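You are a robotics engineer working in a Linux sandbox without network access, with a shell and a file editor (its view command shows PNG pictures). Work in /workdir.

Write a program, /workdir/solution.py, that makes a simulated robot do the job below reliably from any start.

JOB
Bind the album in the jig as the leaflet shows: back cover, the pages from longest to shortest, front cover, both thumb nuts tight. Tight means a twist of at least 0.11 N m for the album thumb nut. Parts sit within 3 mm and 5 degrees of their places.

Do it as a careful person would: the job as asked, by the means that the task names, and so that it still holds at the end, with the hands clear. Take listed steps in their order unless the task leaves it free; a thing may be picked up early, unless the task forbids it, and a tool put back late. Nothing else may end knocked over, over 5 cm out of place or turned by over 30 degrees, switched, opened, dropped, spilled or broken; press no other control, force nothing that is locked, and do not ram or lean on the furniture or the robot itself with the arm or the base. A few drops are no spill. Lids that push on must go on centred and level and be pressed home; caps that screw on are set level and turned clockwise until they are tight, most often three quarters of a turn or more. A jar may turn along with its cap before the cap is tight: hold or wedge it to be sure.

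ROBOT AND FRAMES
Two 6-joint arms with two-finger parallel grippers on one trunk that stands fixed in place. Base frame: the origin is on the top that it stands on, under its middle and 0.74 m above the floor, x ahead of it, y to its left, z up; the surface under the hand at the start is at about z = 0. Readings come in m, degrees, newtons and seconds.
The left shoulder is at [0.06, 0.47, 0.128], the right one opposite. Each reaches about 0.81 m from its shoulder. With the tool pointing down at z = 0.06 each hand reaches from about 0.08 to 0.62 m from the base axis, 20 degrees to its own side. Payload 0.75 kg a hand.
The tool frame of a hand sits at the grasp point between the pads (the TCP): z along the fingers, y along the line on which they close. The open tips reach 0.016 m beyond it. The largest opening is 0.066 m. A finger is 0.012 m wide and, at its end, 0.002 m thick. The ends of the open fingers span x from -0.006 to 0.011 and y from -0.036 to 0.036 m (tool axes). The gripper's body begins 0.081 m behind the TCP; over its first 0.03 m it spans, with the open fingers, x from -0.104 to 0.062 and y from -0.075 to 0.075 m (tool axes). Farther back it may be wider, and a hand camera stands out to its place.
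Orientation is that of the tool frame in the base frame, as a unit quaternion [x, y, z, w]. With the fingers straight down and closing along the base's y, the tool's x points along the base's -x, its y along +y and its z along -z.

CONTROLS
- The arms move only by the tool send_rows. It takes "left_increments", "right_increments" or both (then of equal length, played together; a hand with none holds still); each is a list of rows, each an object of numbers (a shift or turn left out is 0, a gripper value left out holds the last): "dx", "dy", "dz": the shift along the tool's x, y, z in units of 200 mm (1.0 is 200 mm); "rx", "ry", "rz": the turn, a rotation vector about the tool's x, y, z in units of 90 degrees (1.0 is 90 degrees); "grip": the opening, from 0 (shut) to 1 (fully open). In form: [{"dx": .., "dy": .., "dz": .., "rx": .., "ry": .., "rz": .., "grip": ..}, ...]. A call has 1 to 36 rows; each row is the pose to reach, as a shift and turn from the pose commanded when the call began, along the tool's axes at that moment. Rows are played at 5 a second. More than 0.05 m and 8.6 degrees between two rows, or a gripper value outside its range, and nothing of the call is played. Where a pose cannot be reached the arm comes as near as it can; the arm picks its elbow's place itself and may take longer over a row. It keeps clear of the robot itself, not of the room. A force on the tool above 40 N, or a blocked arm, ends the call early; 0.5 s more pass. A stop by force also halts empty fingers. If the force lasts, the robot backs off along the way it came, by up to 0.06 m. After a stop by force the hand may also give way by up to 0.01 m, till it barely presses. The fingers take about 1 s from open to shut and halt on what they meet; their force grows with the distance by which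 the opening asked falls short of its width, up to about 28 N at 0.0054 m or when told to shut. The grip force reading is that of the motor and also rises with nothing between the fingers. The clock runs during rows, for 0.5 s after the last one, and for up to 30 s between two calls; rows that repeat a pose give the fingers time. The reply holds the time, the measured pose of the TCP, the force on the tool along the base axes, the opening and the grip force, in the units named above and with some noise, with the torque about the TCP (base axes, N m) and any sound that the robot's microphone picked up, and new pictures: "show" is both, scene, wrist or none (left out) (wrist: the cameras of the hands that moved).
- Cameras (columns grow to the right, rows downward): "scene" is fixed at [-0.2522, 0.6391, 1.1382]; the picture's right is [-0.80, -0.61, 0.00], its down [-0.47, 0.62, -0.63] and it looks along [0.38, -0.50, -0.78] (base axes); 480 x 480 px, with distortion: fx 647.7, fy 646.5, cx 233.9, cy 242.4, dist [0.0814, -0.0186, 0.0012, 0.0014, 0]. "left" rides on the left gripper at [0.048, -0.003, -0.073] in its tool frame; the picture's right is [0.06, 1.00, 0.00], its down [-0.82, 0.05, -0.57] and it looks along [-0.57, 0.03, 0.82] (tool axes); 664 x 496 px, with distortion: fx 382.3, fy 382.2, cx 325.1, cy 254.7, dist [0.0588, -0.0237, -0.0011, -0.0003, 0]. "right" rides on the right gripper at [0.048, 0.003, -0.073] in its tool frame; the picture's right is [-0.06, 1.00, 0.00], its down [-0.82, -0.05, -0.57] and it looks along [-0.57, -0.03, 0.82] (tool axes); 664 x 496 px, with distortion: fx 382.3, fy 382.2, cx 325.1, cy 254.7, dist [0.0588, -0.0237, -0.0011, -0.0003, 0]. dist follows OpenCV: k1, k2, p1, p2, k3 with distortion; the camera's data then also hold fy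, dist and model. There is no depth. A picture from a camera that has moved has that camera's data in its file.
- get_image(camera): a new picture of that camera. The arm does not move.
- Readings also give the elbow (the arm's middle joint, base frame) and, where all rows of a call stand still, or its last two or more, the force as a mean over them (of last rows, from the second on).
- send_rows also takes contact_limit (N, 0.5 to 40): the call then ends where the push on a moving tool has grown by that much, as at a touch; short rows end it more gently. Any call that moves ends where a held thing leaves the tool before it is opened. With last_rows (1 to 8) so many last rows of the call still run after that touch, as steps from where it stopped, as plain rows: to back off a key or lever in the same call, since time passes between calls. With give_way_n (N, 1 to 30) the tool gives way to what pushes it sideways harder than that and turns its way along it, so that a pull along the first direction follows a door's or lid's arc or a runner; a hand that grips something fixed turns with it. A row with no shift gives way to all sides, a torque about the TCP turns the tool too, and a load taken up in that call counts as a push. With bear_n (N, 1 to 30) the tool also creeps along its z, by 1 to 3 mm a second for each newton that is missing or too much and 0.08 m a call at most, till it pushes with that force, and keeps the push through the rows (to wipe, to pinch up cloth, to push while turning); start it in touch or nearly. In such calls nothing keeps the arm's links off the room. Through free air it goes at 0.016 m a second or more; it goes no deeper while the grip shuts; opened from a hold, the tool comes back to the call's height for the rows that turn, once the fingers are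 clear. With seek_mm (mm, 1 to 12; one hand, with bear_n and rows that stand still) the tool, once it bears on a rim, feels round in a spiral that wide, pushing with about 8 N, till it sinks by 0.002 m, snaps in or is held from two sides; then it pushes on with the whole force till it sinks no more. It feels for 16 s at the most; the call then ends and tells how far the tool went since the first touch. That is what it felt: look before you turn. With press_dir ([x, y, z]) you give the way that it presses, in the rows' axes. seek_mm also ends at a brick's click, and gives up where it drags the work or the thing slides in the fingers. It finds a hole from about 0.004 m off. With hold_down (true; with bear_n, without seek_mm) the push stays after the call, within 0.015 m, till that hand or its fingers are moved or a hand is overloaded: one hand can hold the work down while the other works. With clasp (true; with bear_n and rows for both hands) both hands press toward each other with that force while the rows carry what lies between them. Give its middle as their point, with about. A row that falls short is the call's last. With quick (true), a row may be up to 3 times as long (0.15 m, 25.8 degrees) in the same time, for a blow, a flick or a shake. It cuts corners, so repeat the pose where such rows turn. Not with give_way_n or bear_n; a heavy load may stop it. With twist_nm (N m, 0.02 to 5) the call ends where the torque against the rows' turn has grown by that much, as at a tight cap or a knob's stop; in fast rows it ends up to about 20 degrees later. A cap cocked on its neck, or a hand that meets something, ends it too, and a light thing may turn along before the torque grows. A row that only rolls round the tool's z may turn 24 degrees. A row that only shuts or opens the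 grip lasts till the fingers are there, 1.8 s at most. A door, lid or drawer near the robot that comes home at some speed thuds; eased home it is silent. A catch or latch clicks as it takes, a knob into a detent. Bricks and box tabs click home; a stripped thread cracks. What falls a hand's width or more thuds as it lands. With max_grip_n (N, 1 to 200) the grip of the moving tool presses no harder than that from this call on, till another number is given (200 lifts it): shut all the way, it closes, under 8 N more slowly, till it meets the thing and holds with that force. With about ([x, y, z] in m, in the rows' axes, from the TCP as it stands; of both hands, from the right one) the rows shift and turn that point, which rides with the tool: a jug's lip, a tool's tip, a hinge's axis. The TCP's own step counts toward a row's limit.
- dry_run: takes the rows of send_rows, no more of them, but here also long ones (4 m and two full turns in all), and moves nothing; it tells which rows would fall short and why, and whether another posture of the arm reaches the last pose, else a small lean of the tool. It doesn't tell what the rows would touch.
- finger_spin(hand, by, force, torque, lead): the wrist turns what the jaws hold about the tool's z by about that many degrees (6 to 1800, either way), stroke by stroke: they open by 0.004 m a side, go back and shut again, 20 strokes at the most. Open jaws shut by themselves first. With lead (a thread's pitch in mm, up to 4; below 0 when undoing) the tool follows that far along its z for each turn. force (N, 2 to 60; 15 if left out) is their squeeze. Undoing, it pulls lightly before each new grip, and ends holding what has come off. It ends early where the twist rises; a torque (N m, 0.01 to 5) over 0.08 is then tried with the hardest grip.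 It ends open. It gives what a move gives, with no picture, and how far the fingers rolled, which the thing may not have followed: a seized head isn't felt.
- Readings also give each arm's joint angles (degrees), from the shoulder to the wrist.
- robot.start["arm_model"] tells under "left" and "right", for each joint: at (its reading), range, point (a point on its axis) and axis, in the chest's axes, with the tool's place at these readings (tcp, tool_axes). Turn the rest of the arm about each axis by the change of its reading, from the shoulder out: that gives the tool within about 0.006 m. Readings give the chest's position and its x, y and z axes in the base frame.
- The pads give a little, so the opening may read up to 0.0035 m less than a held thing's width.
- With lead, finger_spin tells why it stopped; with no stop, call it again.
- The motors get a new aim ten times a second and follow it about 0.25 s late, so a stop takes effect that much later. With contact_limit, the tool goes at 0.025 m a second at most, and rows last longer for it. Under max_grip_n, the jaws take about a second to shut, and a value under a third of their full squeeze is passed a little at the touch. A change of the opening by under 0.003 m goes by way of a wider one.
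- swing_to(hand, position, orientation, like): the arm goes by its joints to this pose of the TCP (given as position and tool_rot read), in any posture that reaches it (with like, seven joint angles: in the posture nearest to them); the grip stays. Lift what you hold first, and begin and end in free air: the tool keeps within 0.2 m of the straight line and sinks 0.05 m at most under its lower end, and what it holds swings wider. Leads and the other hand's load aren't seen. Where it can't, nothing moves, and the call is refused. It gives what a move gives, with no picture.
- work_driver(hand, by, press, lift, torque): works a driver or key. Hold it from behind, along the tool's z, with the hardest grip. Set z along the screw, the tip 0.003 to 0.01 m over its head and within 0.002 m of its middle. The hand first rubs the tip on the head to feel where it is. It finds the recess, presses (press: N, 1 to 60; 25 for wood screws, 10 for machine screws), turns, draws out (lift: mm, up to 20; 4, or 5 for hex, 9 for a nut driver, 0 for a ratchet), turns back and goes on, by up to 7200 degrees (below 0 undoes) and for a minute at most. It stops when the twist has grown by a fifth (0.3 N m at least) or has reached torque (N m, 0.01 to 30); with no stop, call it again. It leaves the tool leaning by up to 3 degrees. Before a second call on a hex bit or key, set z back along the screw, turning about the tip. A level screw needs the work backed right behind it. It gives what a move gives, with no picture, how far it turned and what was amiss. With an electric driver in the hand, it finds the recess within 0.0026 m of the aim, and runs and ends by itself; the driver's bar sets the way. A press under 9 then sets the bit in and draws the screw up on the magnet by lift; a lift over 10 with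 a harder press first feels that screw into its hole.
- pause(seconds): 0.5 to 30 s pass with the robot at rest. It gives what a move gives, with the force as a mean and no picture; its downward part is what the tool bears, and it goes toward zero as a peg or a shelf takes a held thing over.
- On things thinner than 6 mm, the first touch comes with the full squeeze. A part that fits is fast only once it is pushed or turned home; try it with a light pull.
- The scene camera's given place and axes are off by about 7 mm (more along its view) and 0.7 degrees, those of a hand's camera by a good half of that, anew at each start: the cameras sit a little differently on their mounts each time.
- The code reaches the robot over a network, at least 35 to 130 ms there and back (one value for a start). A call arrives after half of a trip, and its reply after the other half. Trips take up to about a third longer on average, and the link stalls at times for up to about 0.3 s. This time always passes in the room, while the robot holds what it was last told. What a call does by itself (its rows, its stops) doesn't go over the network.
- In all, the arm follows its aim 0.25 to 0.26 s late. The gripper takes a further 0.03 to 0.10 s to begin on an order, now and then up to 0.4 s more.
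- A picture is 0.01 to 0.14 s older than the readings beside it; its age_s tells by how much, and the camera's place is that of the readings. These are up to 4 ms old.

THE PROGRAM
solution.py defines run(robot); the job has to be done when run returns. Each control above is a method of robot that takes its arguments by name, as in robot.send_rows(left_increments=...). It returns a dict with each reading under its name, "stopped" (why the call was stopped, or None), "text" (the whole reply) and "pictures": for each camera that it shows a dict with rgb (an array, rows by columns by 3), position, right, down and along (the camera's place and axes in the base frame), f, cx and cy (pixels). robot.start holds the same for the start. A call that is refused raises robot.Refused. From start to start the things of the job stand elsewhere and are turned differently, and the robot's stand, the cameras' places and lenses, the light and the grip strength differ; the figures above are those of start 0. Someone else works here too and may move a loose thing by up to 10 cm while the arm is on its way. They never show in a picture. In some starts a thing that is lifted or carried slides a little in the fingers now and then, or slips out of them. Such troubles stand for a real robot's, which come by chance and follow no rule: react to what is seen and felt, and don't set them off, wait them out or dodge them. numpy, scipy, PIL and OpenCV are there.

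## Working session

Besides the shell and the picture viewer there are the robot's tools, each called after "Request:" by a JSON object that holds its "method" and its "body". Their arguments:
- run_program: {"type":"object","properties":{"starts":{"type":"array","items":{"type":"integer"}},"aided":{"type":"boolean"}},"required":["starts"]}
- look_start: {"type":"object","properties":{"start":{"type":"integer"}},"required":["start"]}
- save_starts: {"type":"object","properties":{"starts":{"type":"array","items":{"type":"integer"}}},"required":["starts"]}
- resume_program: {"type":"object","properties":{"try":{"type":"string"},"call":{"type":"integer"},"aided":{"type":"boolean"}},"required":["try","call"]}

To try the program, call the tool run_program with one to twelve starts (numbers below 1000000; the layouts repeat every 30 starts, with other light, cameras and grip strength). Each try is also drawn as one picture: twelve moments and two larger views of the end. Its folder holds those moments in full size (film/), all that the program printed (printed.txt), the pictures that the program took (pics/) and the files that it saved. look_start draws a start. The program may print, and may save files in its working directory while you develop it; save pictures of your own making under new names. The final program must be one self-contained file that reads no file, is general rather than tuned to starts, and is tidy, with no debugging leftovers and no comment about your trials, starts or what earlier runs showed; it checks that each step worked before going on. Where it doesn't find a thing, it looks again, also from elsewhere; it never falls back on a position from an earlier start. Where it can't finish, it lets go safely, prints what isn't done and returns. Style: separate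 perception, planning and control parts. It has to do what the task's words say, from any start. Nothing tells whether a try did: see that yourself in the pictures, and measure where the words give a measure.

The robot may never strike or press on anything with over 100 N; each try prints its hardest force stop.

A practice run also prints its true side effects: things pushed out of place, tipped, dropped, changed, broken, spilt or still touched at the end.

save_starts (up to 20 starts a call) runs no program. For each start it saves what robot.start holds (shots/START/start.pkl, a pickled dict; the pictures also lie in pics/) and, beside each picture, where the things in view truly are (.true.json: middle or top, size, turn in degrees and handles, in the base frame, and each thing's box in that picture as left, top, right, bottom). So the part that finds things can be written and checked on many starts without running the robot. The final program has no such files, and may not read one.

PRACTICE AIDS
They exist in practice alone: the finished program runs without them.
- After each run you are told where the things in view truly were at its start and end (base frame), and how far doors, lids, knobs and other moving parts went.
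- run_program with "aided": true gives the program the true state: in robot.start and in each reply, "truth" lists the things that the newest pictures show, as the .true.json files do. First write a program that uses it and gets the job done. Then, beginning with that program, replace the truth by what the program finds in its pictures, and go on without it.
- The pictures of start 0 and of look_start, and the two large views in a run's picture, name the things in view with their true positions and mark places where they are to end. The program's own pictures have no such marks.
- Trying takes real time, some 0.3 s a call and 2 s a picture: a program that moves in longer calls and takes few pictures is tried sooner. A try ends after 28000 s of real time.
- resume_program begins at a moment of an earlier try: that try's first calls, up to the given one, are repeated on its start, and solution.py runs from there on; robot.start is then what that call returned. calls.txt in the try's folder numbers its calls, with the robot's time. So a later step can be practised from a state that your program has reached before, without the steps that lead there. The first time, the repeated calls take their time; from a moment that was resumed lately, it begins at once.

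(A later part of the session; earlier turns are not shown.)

Request:
{"method": "run_program", "body": {"starts": [19], "aided": true}}

```text
start 19: the program ran to its end; ended at 572 s after 420 calls; force stops 0; side effects: album front is still touched; picture: runs/012_start19/film.png
truly, at the start (base frame, m): binding jig middle [0.285, -0.08, 0.013], turned -90.0 degrees; album back cover middle [0.31, 0.097, 0.034], turned -6.0 degrees; album page middle [0.324, -0.398, 0.018], turned -4.0 degrees; album page middle [0.334, -0.246, 0.018], turned -4.0 degrees; album page middle [0.335, 0.323, 0.018], turned -6.0 degrees; album page middle [0.319, -0.473, 0.018], turned -4.0 degrees; album page middle [0.329, -0.322, 0.018], turned -4.0 degrees; album page middle [0.318, 0.172, 0.018], turned -6.0 degrees; album front cover middle [0.326, 0.248, 0.018], turned -6.0 degrees; album thumb nut middle [0.193, 0.148, 0.013], turned -96.0 degrees; album thumb nut middle [0.21, -0.276, 0.013], turned -94.0 degrees; second album board middle [0.302, -0.358, 0.008], turned -94.0 degrees; album leaflet middle [0.567, -0.065, 0.133], turned -87.0 degrees; first album board middle [0.297, 0.213, 0.008], turned -96.0 degrees
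truly, at the end (base frame, m): binding jig middle [0.285, -0.08, 0.013], turned -90.0 degrees; album back cover middle [0.285, -0.08, 0.04], turned -90.0 degrees; album page middle [0.286, -0.077, 0.028], turned -90.0 degrees; album page middle [0.285, -0.072, 0.031], turned -91.0 degrees; album page middle [0.285, -0.067, 0.034], turned -90.0 degrees; album page middle [0.285, -0.062, 0.037], turned -90.0 degrees; album page middle [0.286, -0.057, 0.04], turned -90.0 degrees; album page middle [0.288, -0.051, 0.053], turned -88.0 degrees; album front cover middle [0.258, -0.051, 0.087], turned -89.0 degrees; album thumb nut middle [0.193, 0.148, 0.013], turned -96.0 degrees; album thumb nut middle [0.21, -0.276, 0.013], turned -94.0 degrees; second album board middle [0.302, -0.358, 0.008], turned -94.0 degrees; first album board middle [0.297, 0.213, 0.008], turned -96.0 degrees; album leaflet middle [0.567, -0.065, 0.133], turned -87.0 degrees
back cover 0.8987341772151899 [-0.73  0.28  0.87  0.17 -0.58 -0.07]
purple page 1.0 [ 0.76  0.65  1.92 -0.08 -0.24  0.08]
blue page 0.9929078014184397 [ 0.07  0.27  1.86 -0.08 -0.13  0.24]
green page 1.0 [-0.59 -1.75  1.56 -0.13 -0.15  0.56]
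yellow page 1.0 [-0.36 -1.71  1.65 -0.22 -0.12 -0.67]
orange page 0.9922480620155039 [-1.04 -1.97  2.66 -0.03 -0.09 -0.5 ]
red page 0.7430555555555556 [5.71 2.2  3.08 0.6  0.42 1.01]
ine 1115, in bind
    self.stack(number, sheet)
    ~~~~~~~~~~^^^^^^^^^^^^^^^
  File "solution.py", line 1092, in stack
    arm.move(tool(entry + 22 * MM))
             ~~~~^^^^^^^^^^^^^^^^^
  File "solution.py", line 1082, in tool
    low = tipped(place(), grip.lean)
                 ~~~~~^^
  File "solution.py", line 1079, in place
    return album.pose @ sheet_place(number, sheet, self.first)
           ~~~~~~~~~~~^~~~~~~~~~~~~~~~~~~~~~~~~~~~~~~~~~~~~~~~
ValueError: matmul: Input operand 0 does not have enough dimensions (has 0, gufunc core with signature (n?,k),(k,m?)->(n?,m?) requires 1)
```

```bash
cd /workdir; head -c 14000 runs/012_start19/log.txt | cut -c1-230
```

```text
[  5.0 c1 p0]   move l to [280. 470. 200. 180.   0.] err [-2.9   1.1  -2.6   1.26 -0.34  0.11] F [4.8, -1.5, 1.9]
[  7.6 c2 p0]   move r to [ 190. -360.  230.  180.    5.] err [-0.8   1.1  -2.8   0.11 -0.76  0.01] F [3.5, 1.5, 2.6]
[ 11.6 c5 p1]   move r to [ 180. -170.  230.  180.    5.] err [ 5.1  -1.5  -2.4   0.34 -0.76  0.13] F [-1.9, -5.1, -3.6]
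[ 17.5 c8 p2]   move r to [ 280. -100.  190.  -90.    5.] err [ 0.1   1.    0.    0.65  0.51 -0.05] F [-5.4, -7.4, -3.9]
[ 25.5 c11 p3]   move r to [ 270. -160.  160.  120.   10.] err [ 3.2  -2.6  -3.6  -0.09 -0.69  0.38] F [3.7, 5.5, 0.3]
[ 33.2 c14 p4]   move r to [ 300. -330.  150. -150.   15.] err [ 0.9   0.1   2.3   0.47 -0.58  0.51] F [1.0, 2.3, 0.4]
[ 37.7 c17 p5]   move r to [ 280. -470.  200.  180.    0.] err [ 1.2  -0.9   0.6  -0.69 -0.57 -0.34] F [4.9, 1.2, 2.9]
[ 41.4 c18 p5]   move l to [190. 360. 230. 180.   5.] err [-3.1   0.7  -1.1   0.7  -0.19 -0.2 ] F [-1.1, 2.6, -3.8]
[ 45.5 c21 p6]   move l to [180. 170. 230. 180.   5.] err [-0.5  -2.4   4.5   1.02 -1.1   0.27] F [-2.6, 5.9, -4.2]
[ 51.3 c24 p7]   move l to [280. 100. 190.  90.   5.] err [-0.1  -0.6  -2.2  -0.23 -0.06 -0.25] F [-5.0, 7.3, -2.9]
[ 59.4 c27 p8]   move l to [ 270.  160.  160. -120.   10.] err [-0.7   2.7  -0.    0.2   0.03 -0.37] F [4.7, -5.8, 0.1]
[ 67.0 c30 p9]   move l to [300. 330. 150. 150.  15.] err [ 0.8  -1.8   1.4   0.61 -0.77 -0.03] F [4.8, -3.3, 0.9]
[ 68.1 c32 p10] first sight 24 [2.02 0.81 4.53 2.92 1.3  1.68 1.5  1.37 4.81 4.05 1.47 6.48 1.09 1.92 0.58 0.76 1.   0.64 0.7  3.09 1.31 1.19 1.05 0.95]
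[ 68.1 c32 p10]     jig (array([287.8 , -79.18,  -0.02,  89.93,   0.01]), 2)
[ 68.1 c32 p10]     back cover (array([312.86,  97.15,  16.03,  -6.31,   0.02]), 4)
[ 68.1 c32 p10]     purple page (array([ 328.12, -396.5 ,   16.02,   -3.82,    0.02]), 3)
[ 68.1 c32 p10]     blue page (array([ 338.22, -244.39,   16.  ,   -3.74,    0.02]), 3)
[ 68.1 c32 p10]     green page (array([338.13, 324.45,  16.  ,  -6.39,   0.01]), 3)
[ 68.1 c32 p10]     yellow page (array([ 322.66, -472.9 ,   16.  ,   -3.97,    0.  ]), 1)
[ 68.1 c32 p10]     orange page (array([ 333.04, -320.6 ,   16.  ,   -3.9 ,    0.01]), 3)
[ 68.1 c32 p10]     red page (array([321.14, 172.94,  15.97,  -6.41,   0.01]), 3)
[ 68.1 c32 p10]     front cover (array([329.68, 248.64,  15.99,  -6.41,   0.  ]), 2)
[ 68.1 c32 p10]     first thumb nut None
[ 68.1 c32 p10]     second thumb nut None
[ 68.1 c32 p10]   find first thumb nut pic 1 [ 219.92 -265.95  -18.4    -1.25   10.25]
[ 68.1 c32 p10]   find second thumb nut pic 1 False
[ 68.1 c32 p10]   find second thumb nut pic 2 [ 223.07 -292.69  -37.48   13.56    3.32]
[ 68.1 c32 p10] cal left [ 1.03  0.69 -0.58 -3.44 -0.67 -3.72  0.01  0.1 ] [-0.03 -0.74  0.93  0.32 -0.11 -0.48] [-0.26 -0.04  0.04] mount [ 49.37  -1.81 -69.39] white [  0.02  -0.01 176.  ]
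[ 68.1 c32 p10] cal right [ 0.05  0.59 -0.33 -0.22 -0.35  1.98 -0.24 -0.36] [ 0.03  0.74  0.89 -1.    0.62 -0.22] [0.38 0.09 0.02] mount [ 43.68   5.99 -66.51] white [ -0.    -0.01 151.67]
[ 68.1 c32 p10] PICK back cover left [312.86  97.15  16.03  -6.31   0.02] grip [ 20.17   0.   -12.31   0.   -10.     0.  ] cost 0.7 lean 0
[103.3 c33 p10]   move l to [292.81  99.37  98.34 173.69  10.  ] err [ 0.11  1.81  0.25 -0.09 -0.38  0.03] F [-4.0, 6.6, 0.2]
[104.3 c35 p11]     fit jig 1.00 74/71 d [-1.04  0.12 -1.29  0.39  0.45 -0.16] sd [0.24 0.62 0.77 0.54 0.41 0.33]
[104.3 c35 p11]     fit back cover 1.00 165/164 d [-0.74  0.15  0.37  0.07 -0.34  0.07] sd [0.29 0.04 0.21 0.25 0.14 0.06]
[104.3 c35 p11]     fit red page 1.00 96/96 d [-0.21  0.48 -1.28 -0.08 -0.18  0.09] sd [0.21 0.28 0.48 0.4  0.48 0.33]
[104.3 c35 p11]     fit front cover 1.00 27/27 d [-0.    0.47  0.1  -0.01 -0.01  0.12] sd [4.   1.68 1.83 0.99 0.96 1.07]
[104.3 c35 p11]   noticed [('jig', array([287.93, -79.64,  -0.05,  89.92,   0.02]))] misfits [2.94 2.25 1.94 0.83]
[106.3 c36 p11]   move l to [292.87  99.36  48.38 173.67  10.  ] err [-3.01  2.74 -3.99 -0.44  0.37 -0.14] F [0.7, -0.2, 3.0]
[107.3 c38 p12]     fit back cover 0.95 225/236 d [-0.22  0.05  0.72  0.28 -0.1   0.06] sd [0.12 0.03 0.09 0.17 0.07 0.05]
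[107.3 c38 p12]     fit red page 0.93 80/84 d [-0.52 -0.05 -0.41  0.12 -0.01  0.19] sd [0.39 0.41 0.5  0.43 0.42 0.24]
[107.3 c38 p12]   noticed [] misfits [2.1  1.65]
[108.7 c39 p12]   move l to [292.86  99.36  44.12 173.67  10.  ] err [-1.48  1.28 -2.11 -0.16  0.15  0.45] F [-4.0, 4.4, 0.7]
[109.6 c40 p12]   move l to [292.86  99.36  42.01 173.67  10.  ] err [-0.14 -1.02  0.69  0.13  0.   -0.15] F [-4.5, 6.7, 0.7]
[110.6 c41 p12]   move l to [292.86  99.36  42.7  173.67  10.  ] err [ 0.56 -0.67 -0.06  0.01 -0.22 -0.02] F [0.5, -3.1, 0.1]
[111.5 c42 p12]   move l to [292.86  99.36  42.65 173.67  10.  ] err [ 0.12  0.08 -0.13 -0.2   0.03  0.1 ] F [-0.8, -0.8, -1.7]
[112.9 c43 p12]   move l to [292.86  99.36  35.47 173.67  10.  ] err [ 1.7  -2.89  3.11  0.48 -0.23  0.09] F [-0.4, -0.8, 3.1]
[114.0 c44 p12]   move l to [292.86  99.36  33.5  173.67  10.  ] err [ 0.36 -0.19 -0.09  0.26 -0.3  -0.18] F [1.4, -2.0, 2.0]
[115.2 c45 p12]   move l to [292.86  99.36  28.41 173.67  10.  ] err [-0.41  1.15 -0.49 -0.37  0.22 -0.  ] F [-0.4, 1.4, 2.4]
[115.2 c45 p12]   lowered, left -0.5
[116.8 c46 p12]   opening l 0 -> 0.0551 33.1
[118.2 c47 p12]   move l to [292.53 100.61  47.72 173.79   9.79] err [-1.82  0.67 -1.45 -0.03  0.37  0.19] F [0.2, -0.5, -4.8]
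[119.2 c49 p13]     fit back cover 0.85 185/215 d [ 0.18 -0.3   0.5   0.36 -0.23 -0.42] sd [0.12 0.03 0.09 0.2  0.06 0.04]
[119.2 c49 p13]   held True [ 20.82   0.12 -11.42  -0.03  -9.5   -0.48]
[120.9 c50 p13]   move l to [291.13 100.6   92.5  173.61   9.43] err [ 0.5   1.26 -3.28 -0.18 -0.27 -0.58] F [0.0, 1.0, -4.9]
[125.5 c51 p13]   move l to [236.17 -15.52  96.41  90.4    9.52] err [ 3.14  0.2   2.14 -0.53 -0.01  0.28] F [-4.4, 8.9, -1.5]
[126.5 c53 p14]     fit back cover 0.80 174/217 d [ 0.16  0.05 -0.04 -0.27  0.04  0.03] sd [0.09 0.03 0.09 0.17 0.05 0.04]
[126.5 c53 p14]   held True [ 20.99   0.02 -11.44  -0.3   -9.54  -0.43]
[126.5 c53 p14]     fit jig 0.97 86/90 d [-0.05  0.02 -0.68  0.56  0.14  0.13] sd [0.14 0.28 0.41 0.47 0.15 0.1 ]
[126.5 c53 p14]     fit purple page 0.91 74/81 d [-0.56 -0.66  0.3  -0.49  0.21 -0.4 ] sd [0.51 1.73 0.56 0.32 0.22 0.63]
[126.5 c53 p14]     fit blue page 1.00 29/29 d [-0.71 -0.21  0.1  -0.4   0.18  0.23] sd [1.33 2.57 1.29 0.34 0.79 1.76]
[126.5 c53 p14]     fit yellow page 1.00 48/53 d [ 0.28 -1.83  0.13 -0.08 -0.02  0.3 ] sd [0.49 2.18 0.56 0.4  0.27 0.81]
[126.5 c53 p14]     fit orange page 0.92 57/62 d [-0.21 -1.07 -0.12 -0.42 -0.03  0.09] sd [0.49 1.43 0.56 0.28 0.23 0.55]
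[126.5 c53 p14]   noticed [('jig', array([288.72, -79.53,  -0.07,  90.  ,   0.02]))] misfits [1.82 1.45 1.52 0.85 1.17]
[128.4 c54 p14]   move l to [288.75 -58.53  60.44  90.42   9.56] err [ 0.05 -0.45 -0.18 -0.19  0.47  0.49] F [-6.0, 11.3, -1.8]
[129.6 c55 p14]   move l to [288.75 -58.53  46.44  90.42   9.56] err [ 0.26  0.78 -0.02 -0.09  0.06  0.23] F [0.5, -3.9, 1.6]
[130.5 c56 p14]   move l to [288.75 -58.53  46.42  90.42   9.56] err [-0.02  1.3  -0.33  0.06  0.22  0.14] F [-0.8, 1.4, -0.5]
[131.5 c57 p14]   move l to [288.75 -58.53  46.1   90.42   9.56] err [ 0.46  0.29  0.41 -0.03  0.13  0.05] F [-5.7, 11.1, -2.3]
[132.4 c58 p14]   move l to [288.75 -58.53  46.5   90.42   9.56] err [ 0.46  0.29  0.   -0.05  0.13 -0.11] F [0.2, -0.1, 0.0]
[133.4 c59 p14]   move l to [288.75 -58.53  46.51  90.42   9.56] err [ 0.26  0.49 -0.9  -0.04  0.14 -0.01] F [4.1, -6.3, 0.8]
[134.3 c60 p14]   move l to [288.75 -58.53  45.61  90.42   9.56] err [ 0.49 -0.02 -2.29 -0.13 -0.11 -0.14] F [5.4, -7.9, 0.0]
[135.3 c61 p14]   move l to [288.75 -58.53  46.44  90.42   9.56] err [-0.51  2.11 -2.15  0.13  0.46 -0.02] F [-2.5, 5.3, -3.2]
[136.2 c62 p14]   move l to [288.75 -58.53  44.29  90.42   9.56] err [ 0.74 -1.03  4.13 -0.2  -0.19  0.06] F [-4.7, 10.0, -2.0]
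[137.3 c64 p15]     fit back cover 0.79 171/218 d [-0.1  -0.05 -0.06  0.03 -0.04  0.02] sd [0.11 0.03 0.08 0.17 0.05 0.03]
[137.3 c64 p15]   held True [ 20.89   0.09 -11.52  -0.27  -9.51  -0.42]
[138.4 c65 p15]   move l to [288.82 -58.63  44.52  90.41   9.52] err [ 1.04 -1.84  2.72 -0.33 -0.31 -0.1 ] F [1.6, -1.9, 2.2]
[139.3 c66 p15]   move l to [288.82 -58.63  47.24  90.41   9.52] err [-0.5   2.02 -5.95  0.11  0.58 -0.02] F [4.3, -7.5, 0.1]
[140.3 c67 p15]   move l to [288.82 -58.63  44.52  90.41   9.52] err [-0.51  0.92 -0.55  0.14  0.27  0.45] F [-1.3, 2.3, -1.8]
[141.2 c68 p15]   move l to [288.82 -58.63  43.97  90.41   9.52] err [ 0.07  0.3   0.34 -0.07  0.1  -0.02] F [-1.8, 4.9, -2.4]
[142.6 c69 p15]   move l to [288.82 -58.63  39.16  90.41   9.52] err [ 0.57  0.4   0.02 -0.05 -0.23 -0.04] F [1.4, -3.6, 1.2]
[143.7 c70 p15]   move l to [288.82 -58.63  34.02  90.41   9.52] err [ 0.37  1.22  3.86  0.03 -0.15 -0.04] F [-2.2, 4.1, 1.3]
[144.7 c71 p15]   move l to [288.82 -58.63  34.02  90.41   9.52] err [-0.15  0.1   0.49 -0.12  0.17  0.07] F [-6.3, 12.3, 1.4]
[144.7 c71 p15]   lowered, left 0.5
[145.7 c73 p16]     fit back cover 0.75 164/217 d [-0.03  0.03  0.15  0.06 -0.21  0.05] sd [0.09 0.03 0.09 0.17 0.05 0.04]
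[145.7 c73 p16]   held True [ 20.81   0.09 -11.45  -0.2   -9.3   -0.37]
[146.8 c74 p16]   move l to [288.81 -58.71  33.37  90.36   9.31] err [-0.04  0.19  1.03 -0.1   0.05  0.01] F [-5.5, 11.1, 2.7]
[147.8 c75 p16]   move l to [288.81 -58.71  33.37  90.36   9.31] err [ 0.05  0.12  0.29  0.06  0.05 -0.01] F [-5.3, 10.6, 2.6]
[147.8 c75 p16]   lowered, left 0.3
[148.9 c76 p16]   opening l 66 -> 0.0661 0.1
[151.5 c77 p16]   move l to [289.81 -59.83 120.    90.32   9.59] err [ 1.22  1.17 -4.64 -0.02  0.68 -0.46] F [0.3, 1.5, -3.7]
[152.5 c79 p17] PRINT back cover 0.8987341772151899 [-0.73  0.28  0.87  0.17 -0.58 -0.07]
[152.5 c79 p17]   find first thumb nut pic 17 False
[152.5 c79 p17]     fit jig 0.82 173/210 d [ 1.36 -0.    0.55 -0.13 -0.92 -0.14] sd [0.3  0.12 0.28 0.26 0.14 0.07]
[152.5 c79 p17]     fit purple page 1.00 85/85 d [-0.96 -0.09 -0.85 -0.09 -0.03 -0.02] sd [0.22 1.18 0.45 0.32 0.24 0.54]
[152.5 c79 p17]     fit blue page 0.94 99/107 d [-0.58  3.78  1.52  0.07 -0.56  0.91] sd [0.19 0.89 0.56 0.33 0.3  0.45]
[152.5 c79 p17]     fit yellow page 0.98 65/66 d [-1.09  1.1  -0.5   0.12  0.04  0.01] sd [0.26 1.6  0.52 0.32 0.26 0.6 ]
[152.5 c79 p17]     fit orange page 1.00 70/70 d [-0.97  0.77 -0.41 -0.28  0.03 -0.16] sd [0.36 1.21 0.6  0.29 0.27 0.48]
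[152.5 c79 p17]     fit first thumb nut 0.00 0/26 d [ 0.  0.  0. -0.  0. -0.] sd [4. 4. 4. 3. 3. 3.]
[152.5 c79 p17]     fit second thumb nut 0.00 0/21 d [ 0.  0.  0.  0. -0.  0.] sd [4. 4. 4. 3. 3. 3.]
[152.5 c79 p17]     fit first thumb nut 0.92 35/38 d [ -7.11 -20.55 -10.4    1.42  -0.18   9.14] sd [1.83 4.24 2.41 1.43 1.47 3.97]
[152.5 c79 p17]   noticed [('jig', array([288.47, -79.58,  -0.07,  90.01,   0.02]))] misfits [4.63 1.22 4.92 0.8  1.3 ]
[158.1 c80 p17]   move l to [280. 470. 200. 180.   0.] err [-3.53 -0.99 -0.92  1.28 -0.56  0.33] F [3.2, -0.4, 0.5]
[158.1 c80 p17] PICK purple page right [ 327.96 -396.79   16.01   -3.77    0.01] grip [  9.    0.  -12.5   0.    0.    0. ] cost 0.0 lean 0
[160.2 c81 p17]   move r to [ 318.98 -396.19   98.51  176.23    0.  ] err [-1.5  -1.45 -1.17  0.44 -0.06 -0.04] F [1.4, -1.1, 2.4]
[161.3 c83 p18]     fit purple page 0.99 152/152 d [ 0.59  0.31  0.19 -0.16  0.23 -0.16] sd [0.21 0.04 0.2  0.52 0.17 0.06]
[161.3 c83 p18]     fit yellow page 1.00 99/98 d [ 0.63  0.74  0.44  0.09  0.3  -0.16] sd [0.18 0.24 0.4  0.33 0.28 0.18]
[161.3 c83 p18]     fit orange page 1.00 82/93 d [ 1.12  0.79 -0.48 -0.41  0.07 -0.17] sd [0.16 0.23 0.4  0.38 0.5  0.29]
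[161.3 c83 p18]   noticed [] misfits [0.89 0.84 1.86]
[163.4 c84 p18]   move r to [ 319.13 -396.26   48.52  176.2     0.  ] err [ 0.9   1.76  0.95  0.01 -0.32 -0.28] F [1.2, 0.3, 1.8]
[164.5 c86 p19]     fit purple page 1.00 202/202 d [-0.02 -0.08  0.12 -0.07  0.2  -0.04] sd [0.22 0.04 0.11 0.37 0.1  0.04]
[164.5 c86 p19]     fit yellow page 0.99 73/73 d [ 0.23  0.24 -0.14  0.44  0.05  0.51] sd [0.18 0.31 0.52 0.53 0.36 0.27]
[164.5 c86 p19]     fit orange page 0.98 60/61 d [-0.19 -0.18 -0.08  0.41 -0.15  0.65] sd [2.2  0.7  1.71 0.7  0.94 0.4 ]
[164.5 c86 p19]   noticed [] misfits [0.86 1.78 2.87]
[166.0 c87 p19]   move r to [ 318.92 -396.22   42.52  176.16    0.  ] err [ 0.49  1.25  1.35 -0.19  0.09  0.3 ] F [-0.1, 2.4, 2.0]
[166.9 c88 p19]   move r to [ 318.92 -396.22   43.87  176.16    0.  ] err [ 0.27 -0.76 -1.6  -0.2  -0.14 -0.04] F [4.3, 1.2, -0.1]
[167.9 c89 p19]   move r to [ 318.92 -396.22   42.27  176.16    0.  ] err [ 0.17 -0.87  0.   -0.2  -0.14 -0.04] F [-1.9, -2.0, 0.2]
[168.9 c90 p19]   move r to [ 318.92 -396.22   42.27  176.16    0.  ] err [-0.04  0.59 -0.61  0.14 -0.15 -0.04] F [-3.9, -2.6, 0.8]
[170.0 c91 p19]   move r to [ 318.92 -396.22   35.09  176.16    0.  ] err [ 2.13  1.57  1.24 -0.1  -0.37 -0.05] F [0.7, 1.0, 3.2]
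[171.2 c92 p19]   move r to [ 318.92 -396.22   28.52  176.16    0.  ] err [-0.72  0.26 -0.46 -0.09 -0.13 -0.05] F [-0.1, 1.1, 2.4]
[171.2 c92 p19]   lowered, left -0.5
[172.5 c93 p19]   opening r 0 -> 0.0549 33.4
[173.9 c94 p19]   move r to [ 317.79 -396.16   47.55  176.21    0.08] err [ 0.03 -1.4   1.37 -0.01 -0.25  0.01] F [-1.4, 0.7, -4.5]
[174.9 c96 p20]     fit purple page 0.95 173/181 d [ 0.62  0.13  0.07 -0.02  0.03 -0.04] sd [0.2  0.04 0.07 0.27 0.07 0.03]
[174.9 c96 p20]   held True [ 10.36  -0.17 -11.96  -0.11  -0.16  -0.09]
[176.7 c97 p20]   move r to [ 318.03 -397.57   92.5   176.2     0.28] err [ 0.19  0.2  -0.69  0.01  0.08  0.14] F [0.0, -0.5, -5.0]
[184.2 c98 p20]   move r to [255.85 -42.85  96.96  90.04   0.18] err [ 1.17 -1.43 -5.29 -0.85 -0.73 -0.19] F [-2.5, -7.3, 0.0]
[185.3 c100 p21]     fit purple page 0.99 179/183 d [-0.3   0.02 -3.49  1.23  6.03 -0.27] sd [0.2  0.05 0.07 0.31 0.06 0.04]
[185.3 c100 p21]   held True [ 11.64   0.07 -14.31   1.12  -6.19  -0.37]
[185.3 c100 p21]     fit jig 0.78 69/91 d [-0.29 -1.46 -1.   -0.44 -0.38  0.2 ] sd [0.41 0.28 0.7  0.21 0.3  0.1
```

```bash
cd /workdir && ls && wc -l src/*.py dev/*.py && cat build.sh && cat src/10_geometry.py src/20_things.py
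```

```text
__pycache__
build.sh
dev
pics
runs
shots
solution.py
src
start0
tools
view
  121 src/10_geometry.py
   94 src/20_things.py
  327 src/30_perception.py
   93 src/40_calibration.py
  135 src/45_scene.py
  106 src/50_planning.py
  129 src/60_control.py
  116 src/70_job.py
   84 dev/debug.py
 1205 total
#!/bin/bash
# build.sh [final] [extra files]
cd /workdir
if [ "$1" = final ]; then cat src/*.py > solution.py; else cat src/*.py "$@" dev/debug.py > solution.py; fi
python3 -m py_compile solution.py && wc -l solution.py
import numpy as np
import cv2
from scipy.optimize import least_squares
from scipy.spatial import ConvexHull
from scipy.spatial.transform import Rotation

MM = 0.001
DEG = np.pi / 180


# ======================================================================================
# Geometry: poses are 4 x 4 matrices (or stacks of them), in metres and radians
# ======================================================================================

inv = np.linalg.inv


def pose(rot=np.eye(3), pos=(0, 0, 0)):
    t = np.zeros(np.broadcast_shapes(np.shape(rot)[:-2], np.shape(pos)[:-1]) + (4, 4))
    t[..., :3, :3], t[..., :3, 3], t[..., 3, 3] = rot, pos, 1
    return t


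def shift(x=0.0, y=0.0, z=0.0):
    return pose(pos=(x, y, z))


def turn(axis, angle):
    i, j = {"x": (1, 2), "y": (2, 0), "z": (0, 1)}[axis]
    t = np.zeros(np.shape(angle) + (4, 4)) + np.eye(4)
    t[..., i, i] = t[..., j, j] = np.cos(angle)
    t[..., j, i], t[..., i, j] = np.sin(angle), -np.sin(angle)
    return t


def level(x, y, z, heading):
    return shift(x, y, z) @ turn("z", heading)


def step(v):
    """The pose that is shifted by v[:3] and turned by the rotation vector v[3:]."""
    v = np.array(v, float)
    return pose(Rotation.from_rotvec(v[..., 3:]).as_matrix(), v[..., :3])


def unstep(t):
    return np.concatenate([t[..., :3, 3], Rotation.from_matrix(t[..., :3, :3].copy()).as_rotvec()], -1)


def apply(t, points):
    return np.asarray(points, float) @ t[:3, :3].T + t[:3, 3]


def unit(v):
    return v / (np.linalg.norm(v, axis=-1, keepdims=True) + 1e-12)


def heading_of(t):
    return np.arctan2(t[1, 0], t[0, 0])


def lean_of(t):
    return np.arccos(np.clip(abs(t[2, 2]), 0, 1))


def wrap(angle):
    return (angle + np.pi) % (2 * np.pi) - np.pi


def distance(a, b):
    return np.linalg.norm(a[:3, 3] - b[:3, 3])


def spread(xy, z, tilt, yaw):
    """Standard deviations of a pose, given in millimetres and degrees."""
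    return np.array([xy * MM, xy * MM, z * MM, tilt * DEG, tilt * DEG, yaw * DEG])


def hand_pose(x, y, z, heading, pitch=0.0):
    """Fingers down, the camera facing along the heading; a pitch swings the fingers that way."""
    return level(x, y, z, heading) @ turn("y", np.pi - pitch)


class Kinematics:
    """Closed-form model of one arm, with the link lengths and joint senses of its arm_model."""

    JOINTS = [0, 1, 3, 4, 5, 6]

    def __init__(self, model, chest):
        at = np.array(model["at"])[self.JOINTS] * DEG
        points = np.array(model["point"])[self.JOINTS] + chest
        axes = np.array(model["axis"])[self.JOINTS]
        tcp = np.array(model["tcp"]) + chest
        for k in range(6):
            back = shift(*points[k]) @ step(np.r_[0, 0, 0, -at[k] * unit(axes[k])]) @ shift(*-points[k])
            points[k + 1:], tcp = apply(back, points[k + 1:]), apply(back, tcp)
            axes[k + 1:] = axes[k + 1:] @ back[:3, :3].T
        self.sense = np.sign(axes[range(6), [2, 1, 1, 2, 1, 2]])
        self.limits = np.array(model["range"])[self.JOINTS].T * DEG
        self.shoulder = points[1]
        self.upper = np.hypot(*(points[2] - points[1])[[0, 2]])
        self.crook = np.arctan2(*(points[2] - points[1])[[0, 2]])
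        self.fore = np.linalg.norm(points[4] - points[2])
        self.hand = np.linalg.norm(tcp - points[4])

    def forward(self, q):
        a = (q * self.sense).T
        return (shift(*self.shoulder) @ turn("z", a[0]) @ turn("y", a[1] + self.crook) @ shift(z=self.upper)
                @ turn("y", a[2] - self.crook) @ shift(z=self.fore)
                @ turn("z", a[3]) @ turn("y", a[4]) @ turn("z", a[5]) @ shift(z=self.hand))

    def inverse(self, t):
        """The elbow-up joint angles of a pose; beyond the arm's length, those of the stretched arm."""
        w = t[:3, 3] - self.hand * t[:3, 2] - self.shoulder
        bend = np.arccos(np.clip((w @ w - self.upper ** 2 - self.fore ** 2) / (2 * self.upper * self.fore), -1, 1))
        swing = np.arctan2(w[1], w[0])
        lift = (np.arctan2(np.hypot(w[0], w[1]), w[2]) - self.crook
                - np.arctan2(self.fore * np.sin(bend), self.upper + self.fore * np.cos(bend)))
        r = (turn("z", swing) @ turn("y", lift + bend + self.crook)).T @ t
        wrist = [np.arctan2(r[1, 2], r[0, 2]), np.arccos(np.clip(r[2, 2], -1, 1)), np.arctan2(r[2, 1], -r[2, 0])]
        return np.r_[swing, lift, bend + self.crook, wrist] * self.sense


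# ======================================================================================
# The things of the job. Each has its origin in the middle of its underside.
# ======================================================================================

SHEETS = [("back cover", "brown", 176 * MM), ("purple page", "purple", 168 * MM), ("blue page", "blue", 158 * MM),
          ("green page", "green", 148 * MM), ("yellow page", "gold", 138 * MM), ("orange page", "orange", 128 * MM),
          ("red page", "red", 118 * MM), ("front cover", "cream", 108 * MM)]
SHEET_WIDTH, SHEET_THICKNESS = 56 * MM, 3 * MM
HOLES_FROM_END, HOLES_FROM_MIDDLE, HOLE_RADIUS = (24 * MM, 84 * MM), 19 * MM, 3.85 * MM
POST_RADIUS, THREAD_START, POST_TOP = 3 * MM, 23 * MM, 35 * MM
NUT_RADIUS, NUT_HEIGHT, NUT_BORE = 11 * MM, 14 * MM, 3 * MM
BED_TOP, RAIL_TOP, BOARD_TOP = 22 * MM, 16 * MM, 6 * MM


class Solid:
    """A convex body of one material, or of None where it mirrors what is around it."""

    def __init__(self, material, points):
        self.material, self.points = material, np.array(points, float)
        self.planes = np.unique(ConvexHull(self.points).equations.round(9), axis=0)

    def moved(self, t):
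        return Solid(self.material, apply(t, self.points))

    def hit(self, origins, directions):
        """How far along each ray the body begins; infinite where the ray misses it."""
        slope = directions @ self.planes[:, :3].T
        height = origins @ self.planes[:, :3].T + self.planes[:, 3]
        along = -height / np.where(slope == 0, 1e-12, slope)
        enter = np.where(slope < 0, along, -np.inf).max(-1)
        leave = np.where(slope >= 0, along, np.inf).min(-1)
        return np.where((enter < leave) & (enter > 0), enter, np.inf)


def box(xs, ys, zs):
    return [(x, y, z) for x in xs for y in ys for z in zs]


def circle(x, y, z, radius, count=32):
    angles = np.arange(count) * 2 * np.pi / count
    return np.c_[x + radius * np.cos(angles), y + radius * np.sin(angles), np.full(count, z)]


class Thing:
    """Solids, and the holes (x, y, z, radius) in their top faces. Its pose is None while it is not found."""

    def __init__(self, name, solids, holes=(), is_round=False):
        self.name, self.solids, self.holes, self.is_round = name, list(solids), list(holes), is_round
        self.posts = []
        self.landmark = None

    @property
    def pose(self):
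        return self.landmark.pose if self.landmark else None

    def corners(self):
        return np.vstack([solid.points for solid in self.solids])


def make_sheet(name, material, length):
    plate = box((-length / 2, length / 2), (-SHEET_WIDTH / 2, SHEET_WIDTH / 2), (0, SHEET_THICKNESS))
    sheet = Thing(name, [Solid(material, plate)])
    for x in np.array(HOLES_FROM_END) - length / 2:
        y = HOLES_FROM_MIDDLE
        if name == "back cover":
            foot, thread, neck = (circle(x, y, z, POST_RADIUS, 12)
                                  for z in (SHEET_THICKNESS, THREAD_START, POST_TOP - 3 * MM))
            tip = circle(x, y, POST_TOP, POST_RADIUS / 2, 12)
            sheet.solids += [Solid(None, np.vstack([foot, thread])), Solid("gold", np.vstack([thread, neck, tip]))]
            sheet.posts.append((x, y, POST_TOP))
        else:
            sheet.holes.append((x, y, SHEET_THICKNESS, HOLE_RADIUS))
    return sheet


def make_nut(name):
    body = Solid("gold", np.vstack([circle(0, 0, z, NUT_RADIUS) for z in (0, NUT_HEIGHT)]))
    return Thing(name, [body], [(0, 0, NUT_HEIGHT, NUT_BORE)], is_round=True)


def make_jig():
    def wood(*boxes):
        return Solid("wood", np.vstack([box(*spans) for spans in boxes]) * MM)

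    solids = [wood([(-88, 88), (-19, 19), (10.2, BED_TOP / MM)])]
    for e in (-1, 1):
        solids.append(wood([(89.1 * e, 97.2 * e), (-36.1, 36.1), (10.2, 25.9)],
                           [(90.2 * e, 97.2 * e), (-36.1, 36.1), [27]]))
        for s in (-1, 1):
            solids.append(wood([(76.4 * e, 89.1 * e), (28.9 * s, 36.1 * s), (10.2, 25.9)],
                               [(76.4 * e, 89.1 * e), (30 * s, 36.1 * s), [27]]))
    return Thing("jig", solids)
```

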